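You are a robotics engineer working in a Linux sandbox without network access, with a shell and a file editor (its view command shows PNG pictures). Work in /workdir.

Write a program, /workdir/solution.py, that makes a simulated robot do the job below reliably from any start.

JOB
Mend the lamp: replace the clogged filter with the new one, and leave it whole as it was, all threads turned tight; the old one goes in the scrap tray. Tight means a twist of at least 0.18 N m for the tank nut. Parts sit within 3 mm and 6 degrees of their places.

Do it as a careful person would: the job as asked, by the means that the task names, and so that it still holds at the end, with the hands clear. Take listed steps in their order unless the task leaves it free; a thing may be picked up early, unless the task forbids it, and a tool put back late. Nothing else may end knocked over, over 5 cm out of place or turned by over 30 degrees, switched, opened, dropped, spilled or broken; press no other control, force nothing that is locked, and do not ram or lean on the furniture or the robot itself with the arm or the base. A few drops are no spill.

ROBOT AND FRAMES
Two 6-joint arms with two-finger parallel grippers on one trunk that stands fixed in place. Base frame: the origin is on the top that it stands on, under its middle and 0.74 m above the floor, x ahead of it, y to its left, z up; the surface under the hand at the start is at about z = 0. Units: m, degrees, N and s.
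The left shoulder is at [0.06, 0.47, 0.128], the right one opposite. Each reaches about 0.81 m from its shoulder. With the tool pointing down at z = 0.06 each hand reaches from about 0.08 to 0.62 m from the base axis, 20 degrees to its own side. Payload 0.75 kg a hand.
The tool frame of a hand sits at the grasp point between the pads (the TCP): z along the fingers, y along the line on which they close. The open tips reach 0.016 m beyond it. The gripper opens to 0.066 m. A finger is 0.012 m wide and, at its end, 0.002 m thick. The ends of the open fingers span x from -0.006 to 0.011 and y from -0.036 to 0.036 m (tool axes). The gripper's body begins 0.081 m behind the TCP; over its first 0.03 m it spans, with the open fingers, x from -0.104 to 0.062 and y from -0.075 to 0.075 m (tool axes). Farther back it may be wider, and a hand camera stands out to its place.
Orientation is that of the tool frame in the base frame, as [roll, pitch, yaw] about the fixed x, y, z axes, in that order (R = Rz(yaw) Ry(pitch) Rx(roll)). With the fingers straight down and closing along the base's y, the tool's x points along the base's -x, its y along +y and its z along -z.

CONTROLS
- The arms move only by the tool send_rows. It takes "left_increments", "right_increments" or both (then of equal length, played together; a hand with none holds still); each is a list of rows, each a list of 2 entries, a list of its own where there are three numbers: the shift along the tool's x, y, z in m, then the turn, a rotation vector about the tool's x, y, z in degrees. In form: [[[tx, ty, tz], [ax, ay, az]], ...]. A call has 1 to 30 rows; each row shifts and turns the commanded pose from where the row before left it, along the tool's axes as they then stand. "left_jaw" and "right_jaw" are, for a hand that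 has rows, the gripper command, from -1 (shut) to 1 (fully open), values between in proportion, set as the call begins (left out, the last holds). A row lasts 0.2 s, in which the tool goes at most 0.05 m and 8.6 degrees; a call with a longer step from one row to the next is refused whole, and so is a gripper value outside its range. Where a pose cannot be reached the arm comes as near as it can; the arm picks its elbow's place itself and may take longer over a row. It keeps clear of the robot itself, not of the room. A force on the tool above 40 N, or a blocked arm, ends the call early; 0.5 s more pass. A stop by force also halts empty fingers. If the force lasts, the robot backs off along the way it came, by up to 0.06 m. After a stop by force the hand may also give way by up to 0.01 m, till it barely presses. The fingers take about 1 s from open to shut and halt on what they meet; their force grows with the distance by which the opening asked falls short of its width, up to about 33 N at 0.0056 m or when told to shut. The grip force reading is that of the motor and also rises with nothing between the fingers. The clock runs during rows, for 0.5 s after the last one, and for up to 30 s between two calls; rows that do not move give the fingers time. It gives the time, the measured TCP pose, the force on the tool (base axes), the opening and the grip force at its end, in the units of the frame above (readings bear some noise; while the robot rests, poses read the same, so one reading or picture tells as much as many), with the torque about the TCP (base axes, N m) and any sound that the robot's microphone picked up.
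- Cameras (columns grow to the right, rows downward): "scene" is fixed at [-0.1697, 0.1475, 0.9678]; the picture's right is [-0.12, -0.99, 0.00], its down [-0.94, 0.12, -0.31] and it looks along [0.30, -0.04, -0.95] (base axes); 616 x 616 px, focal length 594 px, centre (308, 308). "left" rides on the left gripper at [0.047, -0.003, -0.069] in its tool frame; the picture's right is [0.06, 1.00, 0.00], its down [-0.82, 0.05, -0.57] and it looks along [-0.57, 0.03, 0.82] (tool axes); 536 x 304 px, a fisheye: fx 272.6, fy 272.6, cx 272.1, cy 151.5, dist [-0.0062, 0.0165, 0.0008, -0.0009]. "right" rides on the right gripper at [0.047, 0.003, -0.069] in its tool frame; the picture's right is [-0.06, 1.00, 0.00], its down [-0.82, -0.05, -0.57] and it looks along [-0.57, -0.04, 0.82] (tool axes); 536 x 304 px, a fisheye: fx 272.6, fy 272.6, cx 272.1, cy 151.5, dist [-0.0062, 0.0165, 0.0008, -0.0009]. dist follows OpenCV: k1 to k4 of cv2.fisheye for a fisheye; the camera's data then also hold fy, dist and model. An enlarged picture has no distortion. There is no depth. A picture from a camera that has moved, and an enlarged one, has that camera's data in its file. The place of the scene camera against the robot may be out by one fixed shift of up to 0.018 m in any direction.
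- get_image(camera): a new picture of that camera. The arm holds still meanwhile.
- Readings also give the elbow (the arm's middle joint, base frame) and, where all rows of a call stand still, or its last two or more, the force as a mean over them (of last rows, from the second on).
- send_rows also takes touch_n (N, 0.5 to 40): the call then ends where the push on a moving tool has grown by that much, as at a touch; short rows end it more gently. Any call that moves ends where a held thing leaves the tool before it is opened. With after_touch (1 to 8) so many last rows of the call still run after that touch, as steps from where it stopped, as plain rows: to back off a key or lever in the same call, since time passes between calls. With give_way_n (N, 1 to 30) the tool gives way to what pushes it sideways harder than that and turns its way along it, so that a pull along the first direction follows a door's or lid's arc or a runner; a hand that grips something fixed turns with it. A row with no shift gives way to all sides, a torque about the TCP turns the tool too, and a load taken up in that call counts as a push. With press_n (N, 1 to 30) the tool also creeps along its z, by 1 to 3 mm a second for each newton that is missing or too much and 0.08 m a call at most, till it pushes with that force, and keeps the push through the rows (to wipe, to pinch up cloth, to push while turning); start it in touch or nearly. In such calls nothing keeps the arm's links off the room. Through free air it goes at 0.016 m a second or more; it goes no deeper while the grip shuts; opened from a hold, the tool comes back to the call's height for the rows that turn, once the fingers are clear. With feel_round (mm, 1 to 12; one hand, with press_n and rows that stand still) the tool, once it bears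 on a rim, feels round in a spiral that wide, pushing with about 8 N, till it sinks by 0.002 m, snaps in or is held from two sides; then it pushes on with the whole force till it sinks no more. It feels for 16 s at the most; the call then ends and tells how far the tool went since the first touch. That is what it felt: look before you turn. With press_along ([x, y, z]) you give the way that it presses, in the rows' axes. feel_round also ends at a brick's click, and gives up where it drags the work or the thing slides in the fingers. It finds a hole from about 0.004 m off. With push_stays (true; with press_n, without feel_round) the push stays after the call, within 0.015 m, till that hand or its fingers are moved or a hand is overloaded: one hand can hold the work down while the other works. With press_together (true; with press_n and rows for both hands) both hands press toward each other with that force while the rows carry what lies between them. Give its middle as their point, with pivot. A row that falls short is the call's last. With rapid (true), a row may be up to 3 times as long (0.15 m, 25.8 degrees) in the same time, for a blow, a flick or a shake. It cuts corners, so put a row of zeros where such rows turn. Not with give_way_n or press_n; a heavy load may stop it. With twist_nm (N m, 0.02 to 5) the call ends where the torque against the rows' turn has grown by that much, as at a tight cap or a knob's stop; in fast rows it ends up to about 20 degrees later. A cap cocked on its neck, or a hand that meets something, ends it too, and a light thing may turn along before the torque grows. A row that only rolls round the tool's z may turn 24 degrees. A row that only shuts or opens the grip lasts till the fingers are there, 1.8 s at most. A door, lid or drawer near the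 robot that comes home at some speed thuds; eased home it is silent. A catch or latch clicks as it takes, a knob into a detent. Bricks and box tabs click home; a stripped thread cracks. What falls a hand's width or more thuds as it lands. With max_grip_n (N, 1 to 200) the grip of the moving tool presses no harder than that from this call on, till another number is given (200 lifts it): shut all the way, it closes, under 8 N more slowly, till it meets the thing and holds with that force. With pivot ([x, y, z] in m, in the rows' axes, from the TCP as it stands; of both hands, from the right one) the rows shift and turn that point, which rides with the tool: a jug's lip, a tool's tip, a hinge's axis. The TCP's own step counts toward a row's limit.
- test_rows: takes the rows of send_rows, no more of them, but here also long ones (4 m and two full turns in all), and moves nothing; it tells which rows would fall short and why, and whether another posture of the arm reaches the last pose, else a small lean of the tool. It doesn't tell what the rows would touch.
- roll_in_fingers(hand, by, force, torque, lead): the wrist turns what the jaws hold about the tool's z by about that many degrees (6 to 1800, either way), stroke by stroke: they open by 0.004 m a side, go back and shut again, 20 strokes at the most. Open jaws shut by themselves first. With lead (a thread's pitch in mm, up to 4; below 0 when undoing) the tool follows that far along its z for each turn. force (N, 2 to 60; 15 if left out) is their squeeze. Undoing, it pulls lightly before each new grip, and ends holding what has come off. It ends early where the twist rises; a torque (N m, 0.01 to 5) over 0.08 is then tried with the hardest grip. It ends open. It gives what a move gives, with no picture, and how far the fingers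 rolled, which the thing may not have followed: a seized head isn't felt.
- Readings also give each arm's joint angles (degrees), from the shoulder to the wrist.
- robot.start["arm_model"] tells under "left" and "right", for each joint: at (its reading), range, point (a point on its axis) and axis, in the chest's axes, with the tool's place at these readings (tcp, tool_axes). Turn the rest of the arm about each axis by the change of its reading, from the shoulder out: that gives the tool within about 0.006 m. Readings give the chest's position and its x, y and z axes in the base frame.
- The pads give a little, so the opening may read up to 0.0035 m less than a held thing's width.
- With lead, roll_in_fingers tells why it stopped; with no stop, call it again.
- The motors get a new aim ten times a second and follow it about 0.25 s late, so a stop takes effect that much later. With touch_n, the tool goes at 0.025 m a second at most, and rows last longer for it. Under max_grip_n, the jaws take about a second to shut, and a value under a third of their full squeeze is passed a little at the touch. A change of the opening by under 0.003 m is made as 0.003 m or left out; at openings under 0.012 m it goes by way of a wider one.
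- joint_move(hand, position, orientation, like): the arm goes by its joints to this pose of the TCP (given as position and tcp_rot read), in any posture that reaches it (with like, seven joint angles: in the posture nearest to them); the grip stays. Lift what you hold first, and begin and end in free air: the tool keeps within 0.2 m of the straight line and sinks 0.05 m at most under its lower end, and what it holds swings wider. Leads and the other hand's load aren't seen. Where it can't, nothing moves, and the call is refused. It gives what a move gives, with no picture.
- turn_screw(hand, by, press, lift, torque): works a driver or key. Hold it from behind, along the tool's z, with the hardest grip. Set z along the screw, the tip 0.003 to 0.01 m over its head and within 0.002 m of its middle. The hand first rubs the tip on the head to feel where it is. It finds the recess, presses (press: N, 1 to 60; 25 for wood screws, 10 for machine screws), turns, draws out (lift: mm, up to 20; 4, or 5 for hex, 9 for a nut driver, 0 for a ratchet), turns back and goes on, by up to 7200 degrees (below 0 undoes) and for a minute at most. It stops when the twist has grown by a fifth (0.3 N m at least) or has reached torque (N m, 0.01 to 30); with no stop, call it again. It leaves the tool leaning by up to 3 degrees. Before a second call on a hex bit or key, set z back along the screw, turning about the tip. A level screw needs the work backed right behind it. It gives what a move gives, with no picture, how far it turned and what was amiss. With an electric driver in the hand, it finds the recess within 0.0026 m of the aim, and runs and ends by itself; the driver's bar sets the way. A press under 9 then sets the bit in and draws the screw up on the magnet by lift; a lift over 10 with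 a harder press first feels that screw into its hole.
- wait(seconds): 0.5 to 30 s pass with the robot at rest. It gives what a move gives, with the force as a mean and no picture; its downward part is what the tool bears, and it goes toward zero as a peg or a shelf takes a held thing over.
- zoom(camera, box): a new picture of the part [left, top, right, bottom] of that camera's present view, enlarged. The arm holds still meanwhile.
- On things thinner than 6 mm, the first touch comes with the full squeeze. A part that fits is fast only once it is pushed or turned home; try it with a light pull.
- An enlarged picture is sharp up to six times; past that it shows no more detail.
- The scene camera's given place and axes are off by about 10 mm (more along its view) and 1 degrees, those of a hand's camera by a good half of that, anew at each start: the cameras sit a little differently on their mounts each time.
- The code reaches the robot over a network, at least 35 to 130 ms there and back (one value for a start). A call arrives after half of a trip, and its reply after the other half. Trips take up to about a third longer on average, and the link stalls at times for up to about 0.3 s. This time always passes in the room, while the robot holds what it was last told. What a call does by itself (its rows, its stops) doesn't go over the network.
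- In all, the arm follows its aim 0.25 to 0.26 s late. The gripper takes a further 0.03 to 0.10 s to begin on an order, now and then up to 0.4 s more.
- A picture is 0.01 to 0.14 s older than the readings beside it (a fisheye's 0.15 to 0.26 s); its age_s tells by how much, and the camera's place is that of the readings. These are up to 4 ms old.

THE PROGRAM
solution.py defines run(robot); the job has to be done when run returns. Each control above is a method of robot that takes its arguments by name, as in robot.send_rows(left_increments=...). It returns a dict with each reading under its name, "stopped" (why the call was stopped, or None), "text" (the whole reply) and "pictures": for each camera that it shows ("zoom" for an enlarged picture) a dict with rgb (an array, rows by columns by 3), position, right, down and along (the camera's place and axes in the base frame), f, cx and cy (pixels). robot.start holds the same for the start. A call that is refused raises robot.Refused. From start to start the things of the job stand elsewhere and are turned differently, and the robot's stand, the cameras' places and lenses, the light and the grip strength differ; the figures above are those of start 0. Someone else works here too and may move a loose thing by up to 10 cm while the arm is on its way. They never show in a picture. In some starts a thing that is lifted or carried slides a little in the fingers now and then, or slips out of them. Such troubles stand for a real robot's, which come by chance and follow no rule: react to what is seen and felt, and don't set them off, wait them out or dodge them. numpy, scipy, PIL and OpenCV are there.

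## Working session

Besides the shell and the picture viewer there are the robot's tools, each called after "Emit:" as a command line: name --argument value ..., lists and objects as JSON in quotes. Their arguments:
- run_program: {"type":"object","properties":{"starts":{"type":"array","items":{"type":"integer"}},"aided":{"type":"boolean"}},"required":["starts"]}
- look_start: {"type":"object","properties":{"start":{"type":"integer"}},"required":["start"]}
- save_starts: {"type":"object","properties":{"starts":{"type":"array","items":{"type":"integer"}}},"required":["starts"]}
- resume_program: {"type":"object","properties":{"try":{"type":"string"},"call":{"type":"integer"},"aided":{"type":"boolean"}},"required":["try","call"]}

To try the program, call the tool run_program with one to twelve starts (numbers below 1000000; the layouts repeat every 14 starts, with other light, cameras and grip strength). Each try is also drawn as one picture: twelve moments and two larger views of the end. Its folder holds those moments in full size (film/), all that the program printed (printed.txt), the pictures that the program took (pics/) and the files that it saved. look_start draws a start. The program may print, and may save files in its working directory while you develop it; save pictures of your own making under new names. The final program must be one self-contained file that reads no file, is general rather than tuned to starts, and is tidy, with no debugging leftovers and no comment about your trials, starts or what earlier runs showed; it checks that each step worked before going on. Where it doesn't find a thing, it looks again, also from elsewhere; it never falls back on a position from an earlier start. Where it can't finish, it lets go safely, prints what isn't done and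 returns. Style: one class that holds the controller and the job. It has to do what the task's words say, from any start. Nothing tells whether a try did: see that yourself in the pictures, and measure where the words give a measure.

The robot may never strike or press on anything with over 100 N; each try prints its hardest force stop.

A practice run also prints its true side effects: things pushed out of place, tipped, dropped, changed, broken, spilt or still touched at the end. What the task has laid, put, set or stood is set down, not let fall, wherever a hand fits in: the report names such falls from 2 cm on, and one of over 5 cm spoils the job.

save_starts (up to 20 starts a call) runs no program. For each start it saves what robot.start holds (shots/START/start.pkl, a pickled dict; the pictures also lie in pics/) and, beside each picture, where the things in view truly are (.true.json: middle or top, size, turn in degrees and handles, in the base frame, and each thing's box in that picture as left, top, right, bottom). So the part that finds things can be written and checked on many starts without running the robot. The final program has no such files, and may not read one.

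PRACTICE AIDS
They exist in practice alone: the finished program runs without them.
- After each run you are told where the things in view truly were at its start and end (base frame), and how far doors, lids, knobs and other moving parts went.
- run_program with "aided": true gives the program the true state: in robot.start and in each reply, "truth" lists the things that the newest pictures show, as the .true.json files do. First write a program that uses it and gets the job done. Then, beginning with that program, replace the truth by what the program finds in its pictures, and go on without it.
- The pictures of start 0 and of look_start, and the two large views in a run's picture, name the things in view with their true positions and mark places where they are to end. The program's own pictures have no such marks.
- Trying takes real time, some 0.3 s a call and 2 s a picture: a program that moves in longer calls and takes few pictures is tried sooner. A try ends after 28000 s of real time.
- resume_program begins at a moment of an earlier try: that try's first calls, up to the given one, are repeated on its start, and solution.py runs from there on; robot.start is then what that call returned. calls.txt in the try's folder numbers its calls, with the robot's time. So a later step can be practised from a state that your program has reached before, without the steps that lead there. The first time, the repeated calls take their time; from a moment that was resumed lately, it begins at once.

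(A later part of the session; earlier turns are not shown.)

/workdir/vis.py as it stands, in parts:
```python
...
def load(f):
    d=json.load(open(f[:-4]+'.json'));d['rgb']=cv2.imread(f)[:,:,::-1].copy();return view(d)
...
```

Emit:
run_program --starts '[219,220,221,222,223,224,225,226,227,228,229,237]' --aided false

```text
start 219: the program ran to its end; ended at 1394 s after 1274 calls; force stops 0; side effects: none; picture: runs/067_start219/film.png
truly, at the start (base frame, m): carbide pot middle [0.133, -0.014, 0.064], turned -68.0 degrees; filter middle [0.105, 0.133, 0.021], turned 114.0 degrees; water tank middle [0.128, -0.016, 0.079], turned -68.0 degrees; tank nut middle [0.133, -0.014, 0.125], turned -68.0 degrees; scrap tray top [0.314, 0.204, 0.004], turned -109.0 degrees; carbide lamp leaflet middle [0.418, -0.173, 0.133], turned -86.0 degrees; scrap tray middle [0.314, 0.204, 0.011], turned -109.0 degrees; carbide lamp parts board middle [0.088, 0.2, 0.005], turned -78.0 degrees; carbide lamp parts board middle [0.146, -0.23, 0.005], turned -99.0 degrees
truly, at the end (base frame, m): carbide pot middle [0.133, -0.014, 0.064], turned -69.0 degrees; filter middle [0.134, -0.014, 0.059], turned 113.0 degrees; filter cup middle [0.134, -0.014, 0.064], turned -70.0 degrees; water tank middle [0.129, -0.016, 0.079], turned -69.0 degrees; tank nut middle [0.133, -0.014, 0.125], turned -14.0 degrees; clogged filter middle [0.32, 0.205, 0.015], turned -79.0 degrees; scrap tray top [0.314, 0.204, 0.004], turned -109.0 degrees; carbide lamp parts board middle [0.146, -0.23, 0.005], turned -99.0 degrees; carbide lamp parts board middle [0.088, 0.2, 0.005], turned -78.0 degrees; scrap tray middle [0.314, 0.204, 0.011], turned -109.0 degrees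; carbide lamp leaflet middle [0.418, -0.173, 0.133], turned -86.0 degrees
Setback: the nut is not where it was.
The lamp is mended.

start 220: the program ran to its end; ended at 1316 s after 1214 calls; force stops 0; side effects: none; picture: runs/067_start220/film.png
truly, at the start (base frame, m): carbide pot middle [0.175, 0.055, 0.064], turned -62.0 degrees; filter middle [0.004, 0.246, 0.021], turned 142.0 degrees; water tank middle [0.17, 0.053, 0.079], turned -62.0 degrees; tank nut middle [0.175, 0.055, 0.125], turned -62.0 degrees; scrap tray top [0.298, 0.208, 0.004], turned -99.0 degrees; scrap tray middle [0.298, 0.208, 0.011], turned -99.0 degrees; carbide lamp leaflet middle [0.389, -0.145, 0.133], turned -81.0 degrees; carbide lamp parts board middle [0.072, 0.247, 0.005], turned -89.0 degrees
truly, at the end (base frame, m): carbide pot middle [0.176, 0.056, 0.064], turned -62.0 degrees; filter middle [0.175, 0.056, 0.059], turned -168.0 degrees; filter cup middle [0.175, 0.056, 0.064], turned -5.0 degrees; water tank middle [0.171, 0.053, 0.079], turned -63.0 degrees; tank nut middle [0.176, 0.056, 0.125], turned -65.0 degrees; clogged filter middle [0.296, 0.206, 0.015], turned -119.0 degrees; scrap tray top [0.298, 0.208, 0.004], turned -99.0 degrees; carbide lamp parts board middle [0.072, 0.247, 0.005], turned -89.0 degrees; carbide lamp parts board middle [0.073, -0.208, 0.005], turned -110.0 degrees; scrap tray middle [0.298, 0.208, 0.011], turned -99.0 degrees; carbide lamp leaflet middle [0.389, -0.145, 0.133], turned -81.0 degrees
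The lamp is mended.

start 221: the program ran to its end; ended at 1252 s after 1147 calls; force stops 0; side effects: none; picture: runs/067_start221/film.png
truly, at the start (base frame, m): carbide pot middle [0.115, -0.058, 0.064], turned -102.0 degrees; filter middle [0.148, 0.139, 0.021], turned -145.0 degrees; water tank middle [0.11, -0.057, 0.079], turned -102.0 degrees; tank nut middle [0.115, -0.058, 0.125], turned -102.0 degrees; scrap tray top [0.349, 0.203, 0.004], turned -119.0 degrees; carbide lamp leaflet middle [0.488, -0.143, 0.133], turned -83.0 degrees; scrap tray middle [0.349, 0.203, 0.011], turned -119.0 degrees; carbide lamp parts board middle [0.196, -0.254, 0.005], turned -98.0 degrees; carbide lamp parts board middle [0.107, 0.21, 0.005], turned -89.0 degrees
truly, at the end (base frame, m): carbide pot middle [0.115, -0.06, 0.064], turned -104.0 degrees; filter middle [0.115, -0.06, 0.059], turned -148.0 degrees; filter cup middle [0.115, -0.06, 0.064], turned -102.0 degrees; water tank middle [0.11, -0.059, 0.079], turned -104.0 degrees; tank nut middle [0.115, -0.06, 0.125], turned 37.0 degrees; clogged filter middle [0.348, 0.204, 0.015], turned -131.0 degrees; scrap tray top [0.349, 0.203, 0.004], turned -119.0 degrees; carbide lamp parts board middle [0.107, 0.21, 0.005], turned -89.0 degrees; carbide lamp parts board middle [0.196, -0.254, 0.005], turned -98.0 degrees; scrap tray middle [0.349, 0.203, 0.011], turned -119.0 degrees; carbide lamp leaflet middle [0.488, -0.143, 0.133], turned -83.0 degrees
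The lamp is mended.

start 222: the program ran to its end; ended at 1555 s after 1317 calls; force stops 0; side effects: none; picture: runs/067_start222/film.png
truly, at the start (base frame, m): carbide pot middle [0.189, -0.022, 0.064], turned -71.0 degrees; filter middle [0.115, 0.136, 0.021], turned 35.0 degrees; water tank middle [0.184, -0.024, 0.079], turned -71.0 degrees; tank nut middle [0.189, -0.022, 0.125], turned -71.0 degrees; scrap tray top [0.297, 0.231, 0.004], turned -102.0 degrees; carbide lamp leaflet middle [0.431, -0.157, 0.133], turned -96.0 degrees; scrap tray middle [0.297, 0.231, 0.011], turned -102.0 degrees; carbide lamp parts board middle [0.072, 0.208, 0.005], turned -83.0 degrees; carbide lamp parts board middle [0.13, -0.249, 0.005], turned -85.0 degrees
truly, at the end (base frame, m): carbide pot middle [0.189, -0.021, 0.064], turned -72.0 degrees; filter middle [0.189, -0.021, 0.059], turned -61.0 degrees; filter cup middle [0.189, -0.021, 0.064], turned -67.0 degrees; water tank middle [0.184, -0.023, 0.079], turned -71.0 degrees; tank nut middle [0.189, -0.021, 0.125], turned 60.0 degrees; clogged filter middle [0.294, 0.23, 0.015], turned 11.0 degrees; scrap tray top [0.297, 0.231, 0.004], turned -102.0 degrees; carbide lamp parts board middle [0.072, 0.208, 0.005], turned -83.0 degrees; carbide lamp parts board middle [0.13, -0.249, 0.005], turned -85.0 degrees; scrap tray middle [0.297, 0.231, 0.011], turned -102.0 degrees; carbide lamp leaflet middle [0.431, -0.157, 0.133], turned -96.0 degrees
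The lamp is mended.

start 223: the program ran to its end; ended at 1339 s after 1296 calls; force stops 0; side effects: none; picture: runs/067_start223/film.png
truly, at the start (base frame, m): carbide pot middle [0.103, 0.067, 0.064], turned -92.0 degrees; filter middle [0.036, 0.231, 0.021], turned -128.0 degrees; water tank middle [0.098, 0.067, 0.079], turned -92.0 degrees; tank nut middle [0.103, 0.067, 0.125], turned -92.0 degrees; scrap tray top [0.301, 0.179, 0.004], turned -90.0 degrees; scrap tray middle [0.301, 0.179, 0.011], turned -90.0 degrees; carbide lamp parts board middle [0.093, 0.249, 0.005], turned -88.0 degrees; carbide lamp leaflet middle [0.408, -0.151, 0.133], turned -85.0 degrees; carbide lamp parts board middle [0.119, -0.222, 0.005], turned -113.0 degrees
truly, at the end (base frame, m): carbide pot middle [0.103, 0.068, 0.064], turned -93.0 degrees; filter middle [0.103, 0.068, 0.059], turned -101.0 degrees; filter cup middle [0.103, 0.068, 0.064], turned -75.0 degrees; water tank middle [0.098, 0.068, 0.079], turned -92.0 degrees; tank nut middle [0.103, 0.068, 0.125], turned -87.0 degrees; clogged filter middle [0.294, 0.18, 0.015], turned -129.0 degrees; scrap tray top [0.301, 0.179, 0.004], turned -90.0 degrees; carbide lamp parts board middle [0.093, 0.249, 0.005], turned -88.0 degrees; carbide lamp parts board middle [0.119, -0.222, 0.005], turned -113.0 degrees; scrap tray middle [0.301, 0.179, 0.011], turned -90.0 degrees; carbide lamp leaflet middle [0.408, -0.151, 0.133], turned -85.0 degrees
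The lamp is mended.

start 224: the program ran to its end; ended at 1533 s after 1490 calls; force stops 0; side effects: none; picture: runs/067_start224/film.png
truly, at the start (base frame, m): carbide pot middle [0.166, -0.025, 0.064], turned -160.0 degrees; filter middle [0.009, 0.206, 0.021], turned -47.0 degrees; water tank middle [0.164, -0.02, 0.079], turned -160.0 degrees; tank nut middle [0.166, -0.025, 0.125], turned -160.0 degrees; scrap tray top [0.317, 0.166, 0.004], turned -103.0 degrees; carbide lamp leaflet middle [0.424, -0.16, 0.133], turned -83.0 degrees; scrap tray middle [0.317, 0.166, 0.011], turned -103.0 degrees; carbide lamp parts board middle [0.134, -0.235, 0.005], turned -99.0 degrees; carbide lamp parts board middle [0.076, 0.23, 0.005], turned -83.0 degrees
truly, at the end (base frame, m): carbide pot middle [0.166, -0.027, 0.064], turned -160.0 degrees; filter middle [0.166, -0.027, 0.059], turned -43.0 degrees; water tank middle [0.164, -0.022, 0.079], turned -159.0 degrees; tank nut middle [0.166, -0.027, 0.125], turned -133.0 degrees; clogged filter middle [0.306, 0.161, 0.015], turned -175.0 degrees; scrap tray top [0.317, 0.166, 0.004], turned -103.0 degrees; carbide lamp parts board middle [0.076, 0.23, 0.005], turned -83.0 degrees; carbide lamp parts board middle [0.134, -0.235, 0.005], turned -99.0 degrees; scrap tray middle [0.317, 0.166, 0.011], turned -103.0 degrees; carbide lamp leaflet middle [0.424, -0.16, 0.133], turned -83.0 degrees
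Setback: the nut slipped out of the fingers.
Setback: the tank does not go down the rod.
The lamp is mended.

start 225: the program ran to its end; ended at 1313 s after 1291 calls; force stops 0; side effects: none; picture: runs/067_start225/film.png
truly, at the start (base frame, m): carbide pot middle [0.172, -0.031, 0.064], turned -85.0 degrees; filter middle [0.145, 0.126, 0.019], turned -49.0 degrees; water tank middle [0.166, -0.031, 0.079], turned -85.0 degrees; tank nut middle [0.172, -0.031, 0.125], turned -85.0 degrees; scrap tray top [0.321, 0.165, 0.004], turned -101.0 degrees; carbide lamp leaflet middle [0.394, -0.153, 0.133], turned -79.0 degrees; scrap tray middle [0.321, 0.165, 0.011], turned -101.0 degrees; carbide lamp parts board middle [0.099, 0.245, 0.005], turned -93.0 degrees; carbide lamp parts board middle [0.099, -0.254, 0.005], turned -101.0 degrees
truly, at the end (base frame, m): carbide pot middle [0.172, -0.029, 0.064], turned -85.0 degrees; filter middle [0.172, -0.029, 0.059], turned -56.0 degrees; filter cup middle [0.172, -0.029, 0.064], turned -101.0 degrees; water tank middle [0.167, -0.03, 0.079], turned -85.0 degrees; tank nut middle [0.172, -0.029, 0.125], turned -84.0 degrees; clogged filter middle [0.313, 0.161, 0.015], turned -8.0 degrees; scrap tray top [0.321, 0.165, 0.004], turned -101.0 degrees; carbide lamp parts board middle [0.099, 0.245, 0.005], turned -93.0 degrees; carbide lamp parts board middle [0.099, -0.254, 0.005], turned -101.0 degrees; carbide lamp leaflet middle [0.394, -0.153, 0.133], turned -79.0 degrees; scrap tray middle [0.321, 0.165, 0.011], turned -101.0 degrees
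The lamp is mended.

start 226: the program ran to its end; ended at 1475 s after 1447 calls; force stops 0; side effects: none; picture: runs/067_start226/film.png
truly, at the start (base frame, m): carbide pot middle [0.171, 0.02, 0.064], turned -95.0 degrees; filter middle [0.085, 0.22, 0.021], turned -28.0 degrees; water tank middle [0.166, 0.02, 0.079], turned -95.0 degrees; tank nut middle [0.171, 0.02, 0.125], turned -95.0 degrees; scrap tray top [0.301, 0.19, 0.004], turned -79.0 degrees; scrap tray middle [0.301, 0.19, 0.011], turned -79.0 degrees; carbide lamp parts board middle [0.066, 0.231, 0.005], turned -70.0 degrees; carbide lamp leaflet middle [0.429, -0.185, 0.133], turned -92.0 degrees
truly, at the end (base frame, m): carbide pot middle [0.171, 0.02, 0.064], turned -98.0 degrees; filter middle [0.171, 0.019, 0.059], turned 37.0 degrees; water tank middle [0.166, 0.02, 0.079], turned -95.0 degrees; tank nut middle [0.171, 0.02, 0.125], turned -84.0 degrees; clogged filter middle [0.294, 0.182, 0.015], turned -157.0 degrees; scrap tray top [0.301, 0.19, 0.004], turned -79.0 degrees; carbide lamp parts board middle [0.066, 0.231, 0.005], turned -70.0 degrees; carbide lamp parts board middle [0.046, -0.203, 0.005], turned -86.0 degrees; scrap tray middle [0.301, 0.19, 0.011], turned -79.0 degrees; carbide lamp leaflet middle [0.429, -0.185, 0.133], turned -92.0 degrees
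The lamp is mended.

start 227: the program ran to its end; ended at 1425 s after 1435 calls; force stops 0; side effects: none; picture: runs/067_start227/film.png
truly, at the start (base frame, m): carbide pot middle [0.136, 0.006, 0.064], turned -82.0 degrees; filter middle [0.092, 0.194, 0.021], turned -60.0 degrees; water tank middle [0.131, 0.005, 0.079], turned -82.0 degrees; tank nut middle [0.136, 0.006, 0.125], turned -82.0 degrees; scrap tray top [0.319, 0.258, 0.004], turned -82.0 degrees; scrap tray middle [0.319, 0.258, 0.011], turned -82.0 degrees; carbide lamp parts board middle [0.101, 0.226, 0.005], turned -98.0 degrees
truly, at the end (base frame, m): carbide pot middle [0.135, 0.005, 0.064], turned -83.0 degrees; filter middle [0.134, 0.005, 0.059], turned -50.0 degrees; water tank middle [0.129, 0.004, 0.079], turned -83.0 degrees; tank nut middle [0.135, 0.005, 0.125], turned 60.0 degrees; clogged filter middle [0.313, 0.254, 0.015], turned -72.0 degrees; scrap tray top [0.319, 0.258, 0.004], turned -82.0 degrees; carbide lamp parts board middle [0.101, 0.226, 0.005], turned -98.0 degrees; carbide lamp parts board middle [0.095, -0.187, 0.005], turned -85.0 degrees; scrap tray middle [0.319, 0.258, 0.011], turned -82.0 degrees; carbide lamp leaflet middle [0.424, -0.09, 0.133], turned -83.0 degrees
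The lamp is mended.

start 228: the program ran to its end; ended at 1383 s after 1319 calls; force stops 0; side effects: none; picture: runs/067_start228/film.png
truly, at the start (base frame, m): carbide pot middle [0.169, 0.006, 0.064], turned -22.0 degrees; filter middle [0.053, 0.131, 0.018], turned 35.0 degrees; water tank middle [0.167, 0.001, 0.079], turned -22.0 degrees; tank nut middle [0.169, 0.006, 0.125], turned -22.0 degrees; scrap tray top [0.32, 0.18, 0.004], turned -104.0 degrees; carbide lamp leaflet middle [0.369, -0.145, 0.133], turned -93.0 degrees; scrap tray middle [0.32, 0.18, 0.011], turned -104.0 degrees; carbide lamp parts board middle [0.085, 0.25, 0.005], turned -90.0 degrees; carbide lamp parts board middle [0.092, -0.25, 0.005], turned -91.0 degrees
truly, at the end (base frame, m): carbide pot middle [0.169, 0.007, 0.064], turned -20.0 degrees; filter middle [0.169, 0.006, 0.059], turned 36.0 degrees; filter cup middle [0.17, 0.007, 0.064], turned -20.0 degrees; water tank middle [0.168, 0.001, 0.079], turned -22.0 degrees; tank nut middle [0.169, 0.007, 0.125], turned 5.0 degrees; clogged filter middle [0.31, 0.177, 0.015], turned 36.0 degrees; scrap tray top [0.32, 0.18, 0.004], turned -104.0 degrees; carbide lamp parts board middle [0.085, 0.25, 0.005], turned -90.0 degrees; carbide lamp parts board middle [0.092, -0.25, 0.005], turned -91.0 degrees; carbide lamp leaflet middle [0.369, -0.145, 0.133], turned -93.0 degrees; scrap tray middle [0.32, 0.18, 0.011], turned -104.0 degrees
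The lamp is mended.

start 229: the program ran to its end; ended at 1518 s after 1374 calls; force stops 0; side effects: none; picture: runs/067_start229/film.png
truly, at the start (base frame, m): carbide pot middle [0.156, -0.057, 0.064], turned -87.0 degrees; filter middle [0.013, 0.145, 0.021], turned 134.0 degrees; water tank middle [0.151, -0.057, 0.079], turned -87.0 degrees; tank nut middle [0.156, -0.057, 0.125], turned -87.0 degrees; scrap tray top [0.246, 0.193, 0.004], turned -89.0 degrees; carbide lamp leaflet middle [0.328, -0.187, 0.133], turned -88.0 degrees; scrap tray middle [0.246, 0.193, 0.011], turned -89.0 degrees; carbide lamp parts board middle [0.06, -0.242, 0.005], turned -86.0 degrees; carbide lamp parts board middle [0.017, 0.2, 0.005], turned -86.0 degrees
truly, at the end (base frame, m): carbide pot middle [0.156, -0.057, 0.064], turned -82.0 degrees; filter middle [0.156, -0.058, 0.059], turned 137.0 degrees; filter cup middle [0.156, -0.058, 0.064], turned -78.0 degrees; water tank middle [0.15, -0.058, 0.079], turned -86.0 degrees; tank nut middle [0.156, -0.057, 0.125], turned -81.0 degrees; clogged filter middle [0.249, 0.191, 0.015], turned -143.0 degrees; scrap tray top [0.246, 0.193, 0.004], turned -89.0 degrees; carbide lamp parts board middle [0.06, -0.242, 0.005], turned -86.0 degrees; carbide lamp parts board middle [0.017, 0.2, 0.005], turned -86.0 degrees; carbide lamp leaflet middle [0.328, -0.187, 0.133], turned -88.0 degrees; scrap tray middle [0.246, 0.193, 0.011], turned -89.0 degrees
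The lamp is mended.

start 237: the program ran to its end; ended at 1514 s after 1564 calls; force stops 0; side effects: none; picture: runs/067_start237/film.png
truly, at the start (base frame, m): carbide pot middle [0.103, 0.067, 0.064], turned -92.0 degrees; filter middle [0.036, 0.231, 0.021], turned -128.0 degrees; water tank middle [0.098, 0.067, 0.079], turned -92.0 degrees; tank nut middle [0.103, 0.067, 0.125], turned -92.0 degrees; scrap tray top [0.301, 0.179, 0.004], turned -90.0 degrees; carbide lamp parts board middle [0.093, 0.249, 0.005], turned -88.0 degrees; scrap tray middle [0.301, 0.179, 0.011], turned -90.0 degrees; carbide lamp leaflet middle [0.408, -0.151, 0.133], turned -85.0 degrees; carbide lamp parts board middle [0.119, -0.222, 0.005], turned -113.0 degrees
truly, at the end (base frame, m): carbide pot middle [0.104, 0.065, 0.064], turned -96.0 degrees; filter middle [0.104, 0.065, 0.059], turned -116.0 degrees; filter cup middle [0.104, 0.065, 0.064], turned -94.0 degrees; water tank middle [0.099, 0.066, 0.079], turned -93.0 degrees; tank nut middle [0.104, 0.065, 0.125], turned 18.0 degrees; clogged filter middle [0.297, 0.179, 0.015], turned -109.0 degrees; scrap tray top [0.301, 0.179, 0.004], turned -90.0 degrees; carbide lamp parts board middle [0.093, 0.249, 0.005], turned -88.0 degrees; carbide lamp parts board middle [0.119, -0.222, 0.005], turned -113.0 degrees; scrap tray middle [0.301, 0.179, 0.011], turned -90.0 degrees; carbide lamp leaflet middle [0.408, -0.151, 0.133], turned -85.0 degrees
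The lamp is mended.
```

```bash
cd /workdir; cmp solution.py mend_v7.py && cmp solution.py runs/067_start224/solution.py && echo "solution.py is the file that ran"; for s in 208 209 211 212 215; do echo "== $s"; grep " tighten " runs/065_start$s/log.txt | cut -c1-230; grep "DONE screw" runs/065_start$s/log.txt | cut -c1-130; done; grep -h -i "force\|fall\|fell\|drop" runs/067_*/printed.txt | sort | uniq -c
```

```text
solution.py is the file that ran
== 208
1105 tighten r p [191.8 -28.2 143.3] F [ 2.9  7.1 10.7] Tz 0.09 w 26.2 g 33 0.06 5.87 [ 0.   1.  -0.9  0.3  0.1 -2.8  0.2  0.3  2.2  0.1  0.3 -0.9  3.4  3.2] 
1135 tighten r p [192.3 -28.  142.6] F [-0.7 -0.9  9.8] Tz 0.09 w 26.5 g 33 0.06 5.07 [-2.4 -2.4  2.6 -1.4  2.7  1.7  0.6 -2.3  2.6  1.5 -0.4  1.5  0.4  2.4] 
1151 tighten r p [191.7 -26.5 143.8] F [ 0.3 -4.2  8.9] Tz 0.33 w 26.5 g 33 0.06 6.02 [ 0.   3.6 22.6 28.7] 3.70 times; it has
1154 DONE screw the nut on tight cart 186 -21 64 y-70 t0; watk 181 -23 79 y-69 t0; tant 186 -21 125 y62 t0; filp 186 -21 64 y-69 t
== 209
1166 tighten r p [ 95.8  62.3 143.3] F [ 1.8 14.4 13.2] Tz 0.06 w 26.1 g 33 0.04 4.83 [ 3.2  2.2  2.1  1.2 -1.1  2.2  5.9 -3.4  4.   3.1  1.1  1.  -0.7  2.3] 
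1193 tighten r p [ 92.8  60.9 144.3] F [ 1.9 13.2 11.1] Tz 0.05 w 26.1 g 33 0.04 6.4 [ 2.9 -0.5  0.7  1.6 -0.4  2.3 -0.1  1.8  4.8  3.7  2.6  0.5  1.7  0.9] 
1229 tighten r p [ 93.1  60.5 143.1] F [ 0.1  8.9 10.2] Tz -0.01 w 26.1 g 33 0.04 5.64 [-1.   3.2  0.8  1.9  1.1  1.2 -2.8  2.2  1.9  1.   1.2  2.1  2.2 -4.8] 
1261 tighten r p [ 94.3  61.5 143.6] F [ 2.  12.6 15.1] Tz 0.26 w 26.4 g 33 0.04 5.95 [ 0.  -0.4 14.2 20.6 29.1] 3.51 times; it has
1264 DONE screw the nut on tight cart 101 55 64 y-95 t0; watk 95 56 79 y-98 t0; tant 101 55 125 y-90 t0; filp 101 56 64 y-99 t0; f
== 211
1162 tighten r p [166.5 -36.3 139.6] F [-1.6 -3.8  5.5] Tz 0.03 w 26.2 g 31 0.05 4.44 [ 1.5  1.5  3.   2.9  2.9 -1.   1.7 -0.2  3.3  1.  -2.3 -3.2 -0.5 -1.3] 
1186 tighten r p [166.6 -36.4 139.2] F [1.1 0.8 5.5] Tz 0.03 w 26.2 g 31 0.05 4.28 [ 4.1 -1.1  4.3  2.2  3.3  3.4  6.9  2.2 -2.7 -2.4 -1.3  1.1 -4.  -1.7] 
1201 tighten r p [167.  -36.4 138.9] F [ 2.7  8.7 19.8] Tz 0.30 w 26.2 g 31 0.05 3.96 [ 0.  16.3 22.9 27.6] 3.82 times; it has
1204 DONE screw the nut on tight cart 168 -34 64 y-84 t0; watk 163 -35 79 y-82 t0; tant 168 -34 125 y42 t0; filp 168 -34 64 y-99 t
== 212
1323 tighten r p [164.4  11.1 139.5] F [-1.8 -8.2  1.7] Tz 0.05 w 26.2 g 33 0.06 4.83 [ 0.5  3.5 -0.7  1.2  2.4  3.2  1.3  0.4 -0.3 -3.5  4.5 -1.7  0.6 -0.3] 
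1347 tighten r p [165.1  10.7 141.3] F [ 0.2 -1.5  7.6] Tz 0.04 w 26.2 g 33 0.06 7.29 [ 0.8  0.5  2.3  0.2 -0.4 -1.1  0.3 -1.2 -0.8 -2.2 -0.1 -5.  -0.7 -1.9] 
1368 tighten r p [164.9  11.5 139.9] F [ 2.1 15.  20.2] Tz 0.29 w 26.2 g 33 0.06 4.7 [ 0.  12.9 20.6 21.7 26.7] 3.63 times; it has
1371 DONE screw the nut on tight cart 167 10 64 y-93 t0; watk 162 10 79 y-93 t0; tant 167 10 125 y-79 t0; filr 167 10 59 y34 t0; c
== 215
1217 tighten r p [160.  -68.8 141.6] F [-1.6 -8.8  3.1] Tz 0.03 w 26.4 g 31 0.05 5.83 [ 1.2  3.5  5.7  6.1  0.3 -0.7  2.   0.4  0.4 -0.   4.5 -1.6  2.1 -1. ] 
1244 tighten r p [159.4 -68.3 141.6] F [1.  4.6 6.2] Tz 0.03 w 26.4 g 31 0.05 6.03 [ 3.   3.4  4.3  6.3  0.2  4.3  3.6  3.2 -0.9 -1.4  0.9  2.2  1.9 -2.3] 
1268 tighten r p [160.  -68.8 140.8] F [1.8 4.3 7.3] Tz 0.03 w 26.4 g 31 0.05 5.45 [ 2.4  0.3  2.2  5.2  3.8  5.8  2.4  1.3  0.1  4.1  0.3  0.1  1.9 -2.2] 
1283 tighten r p [160.4 -69.2 140.2] F [ 3.9  6.5 20.1] Tz 0.40 w 26.4 g 31 0.05 4.93 [ 0.   1.7 18.6 26.9 39.1] 3.75 times; it has
1286 DONE screw the nut on tight cart 156 -59 64 y-88 t0; watk 151 -59 79 y-87 t0; tant 156 -59 125 y-89 t0; filp 156 -59 64 y-85 
```

```bash
cd /workdir && cat > t24.py <<'E'
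import glob,json,cv2,numpy as np
rows=[]
for s in (224,226,227):
    d=f'runs/067_start{s}/pics/'
    fs=sorted(glob.glob(d+'*_zoom.json'),key=lambda f:int(f.split('/')[-1].split('_')[0]))
    side=[f for f in fs if abs(json.load(open(f))['along'][2])<.6 and 600<int(f.split('/')[-1].split('_')[0])<1120]
    pick=[side[k] for k in np.linspace(0,len(side)-1,20).astype(int)]
    ims=[]
    for f in pick:
        im=cv2.resize(cv2.imread(f[:-4]+'png'),(190,190),interpolation=cv2.INTER_AREA)
        im=(255*(im/255.)**.7).astype(np.uint8)
        cv2.putText(im,f"{s}:{f.split('/')[-1].split('_')[0]}",(3,14),0,.5,(0,255,0),1);ims.append(im)
    rows+= [np.hstack(ims[:10]),np.hstack(ims[10:])]
cv2.imwrite('m_cups.png',np.vstack(rows))
E
python3 t24.py
```

```text
(no output)
```

View /workdir/m_cups.png

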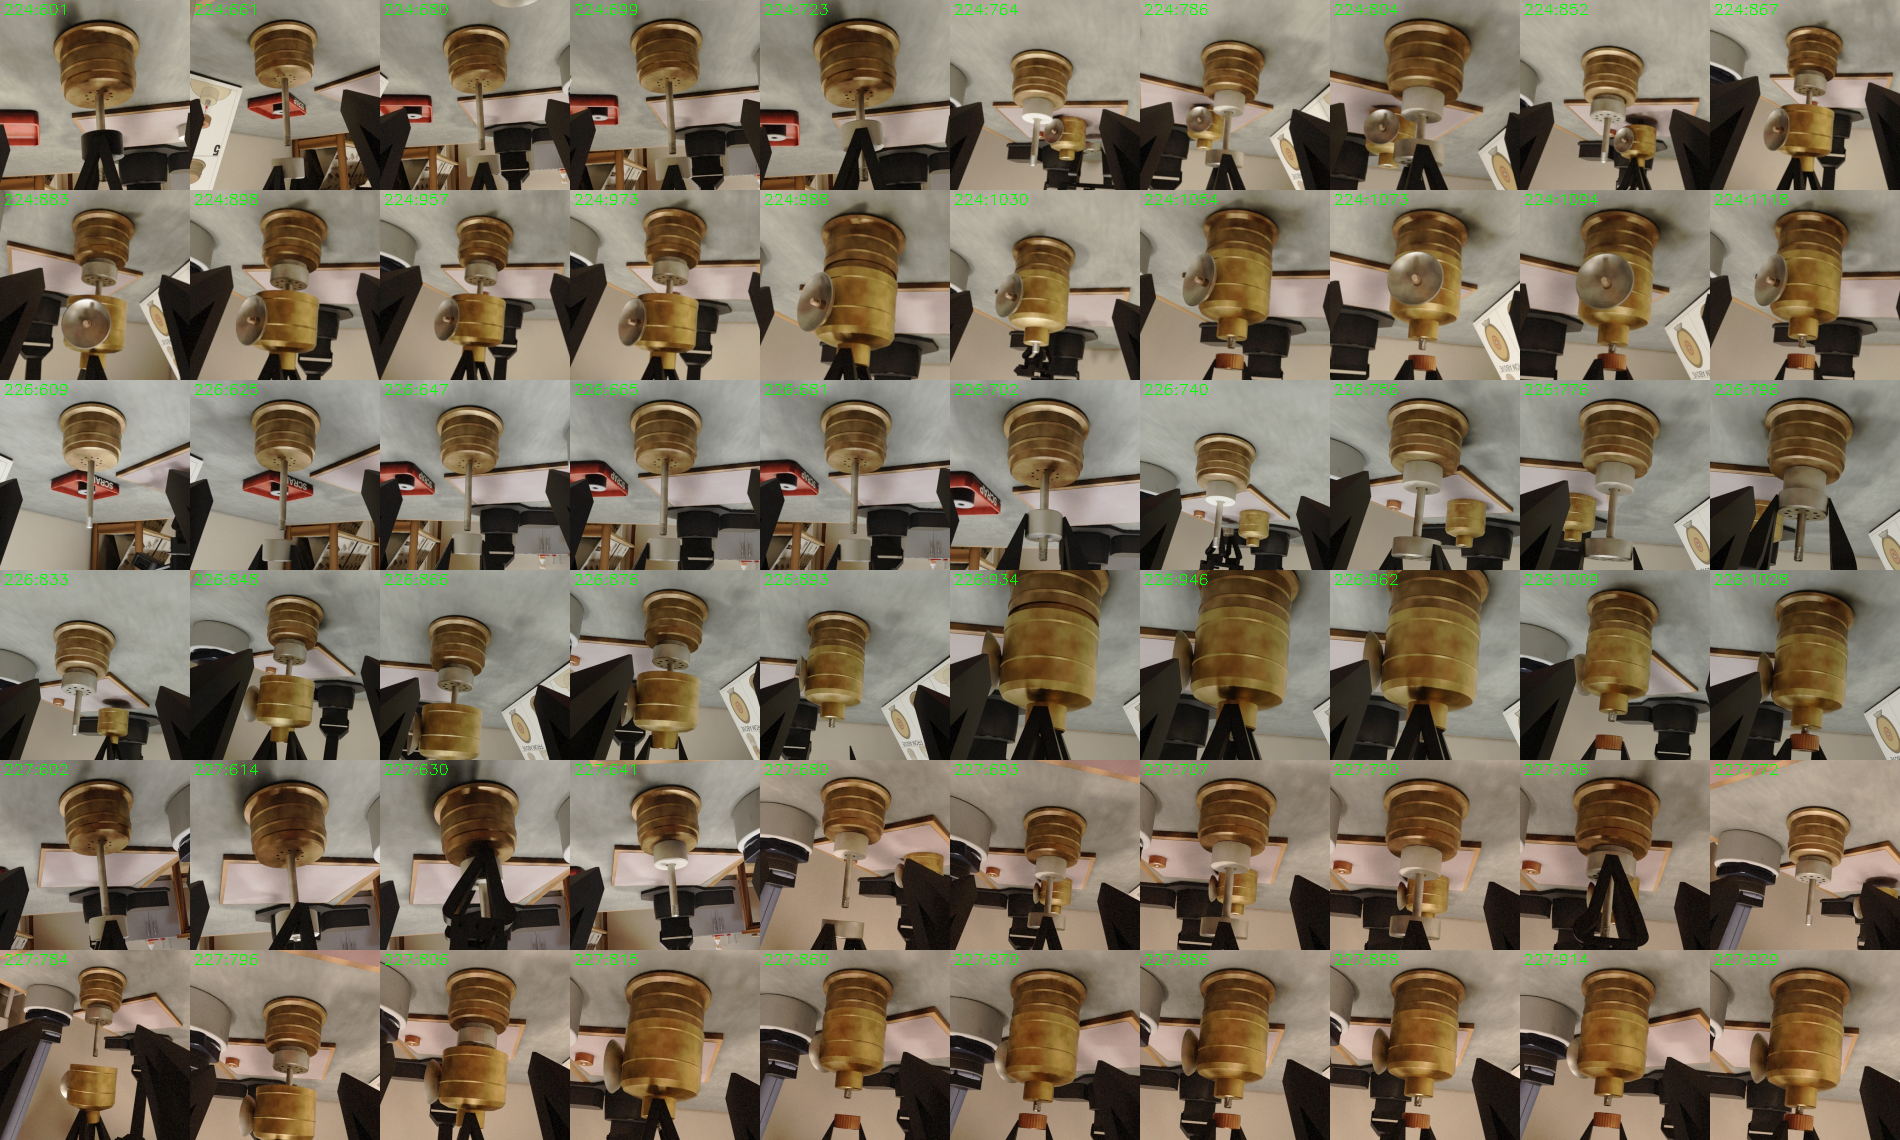

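View /workdir/runs/067_start224/film.png

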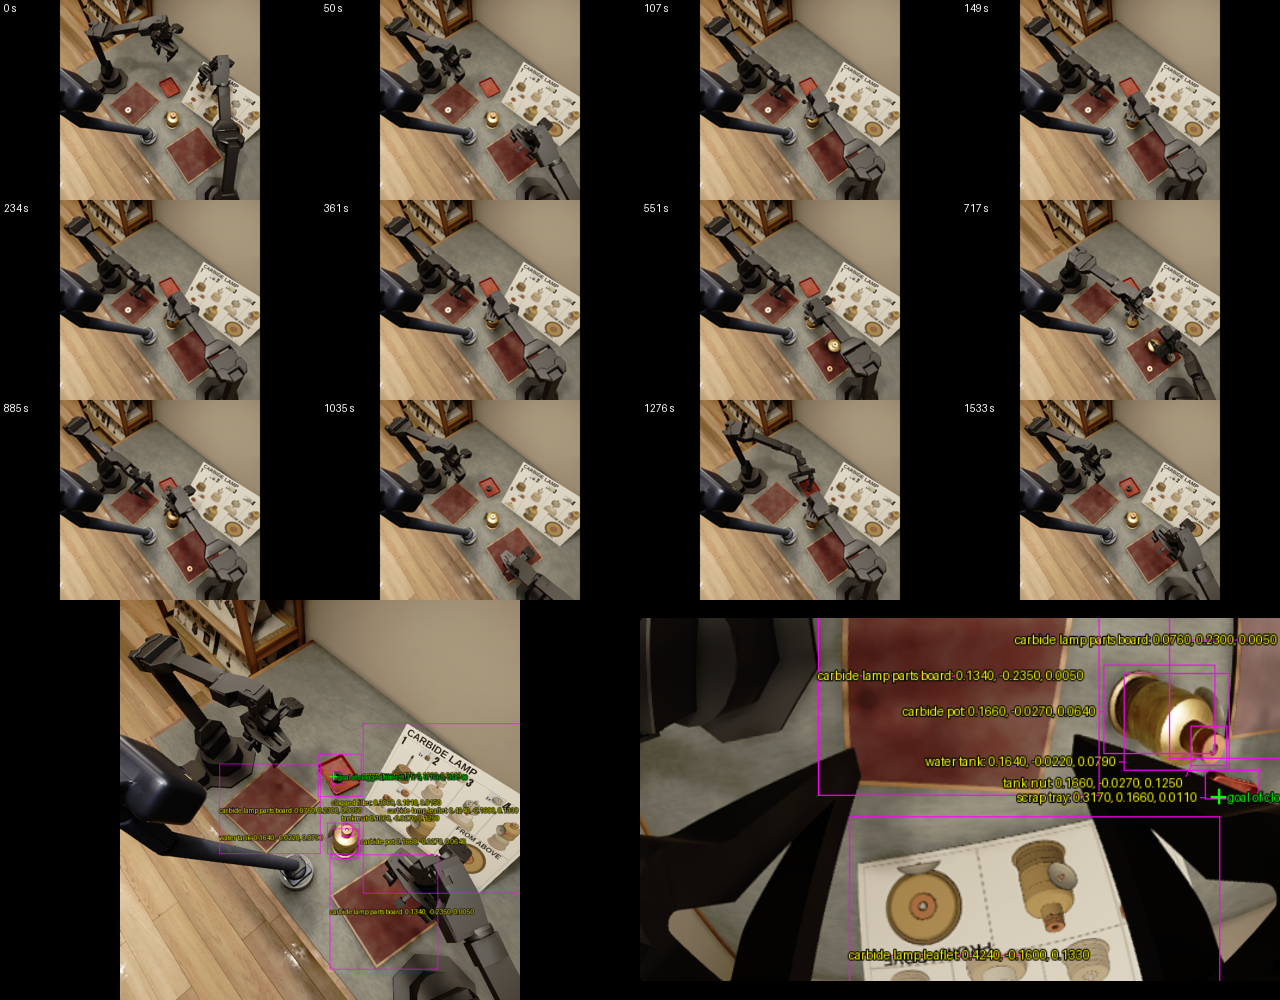

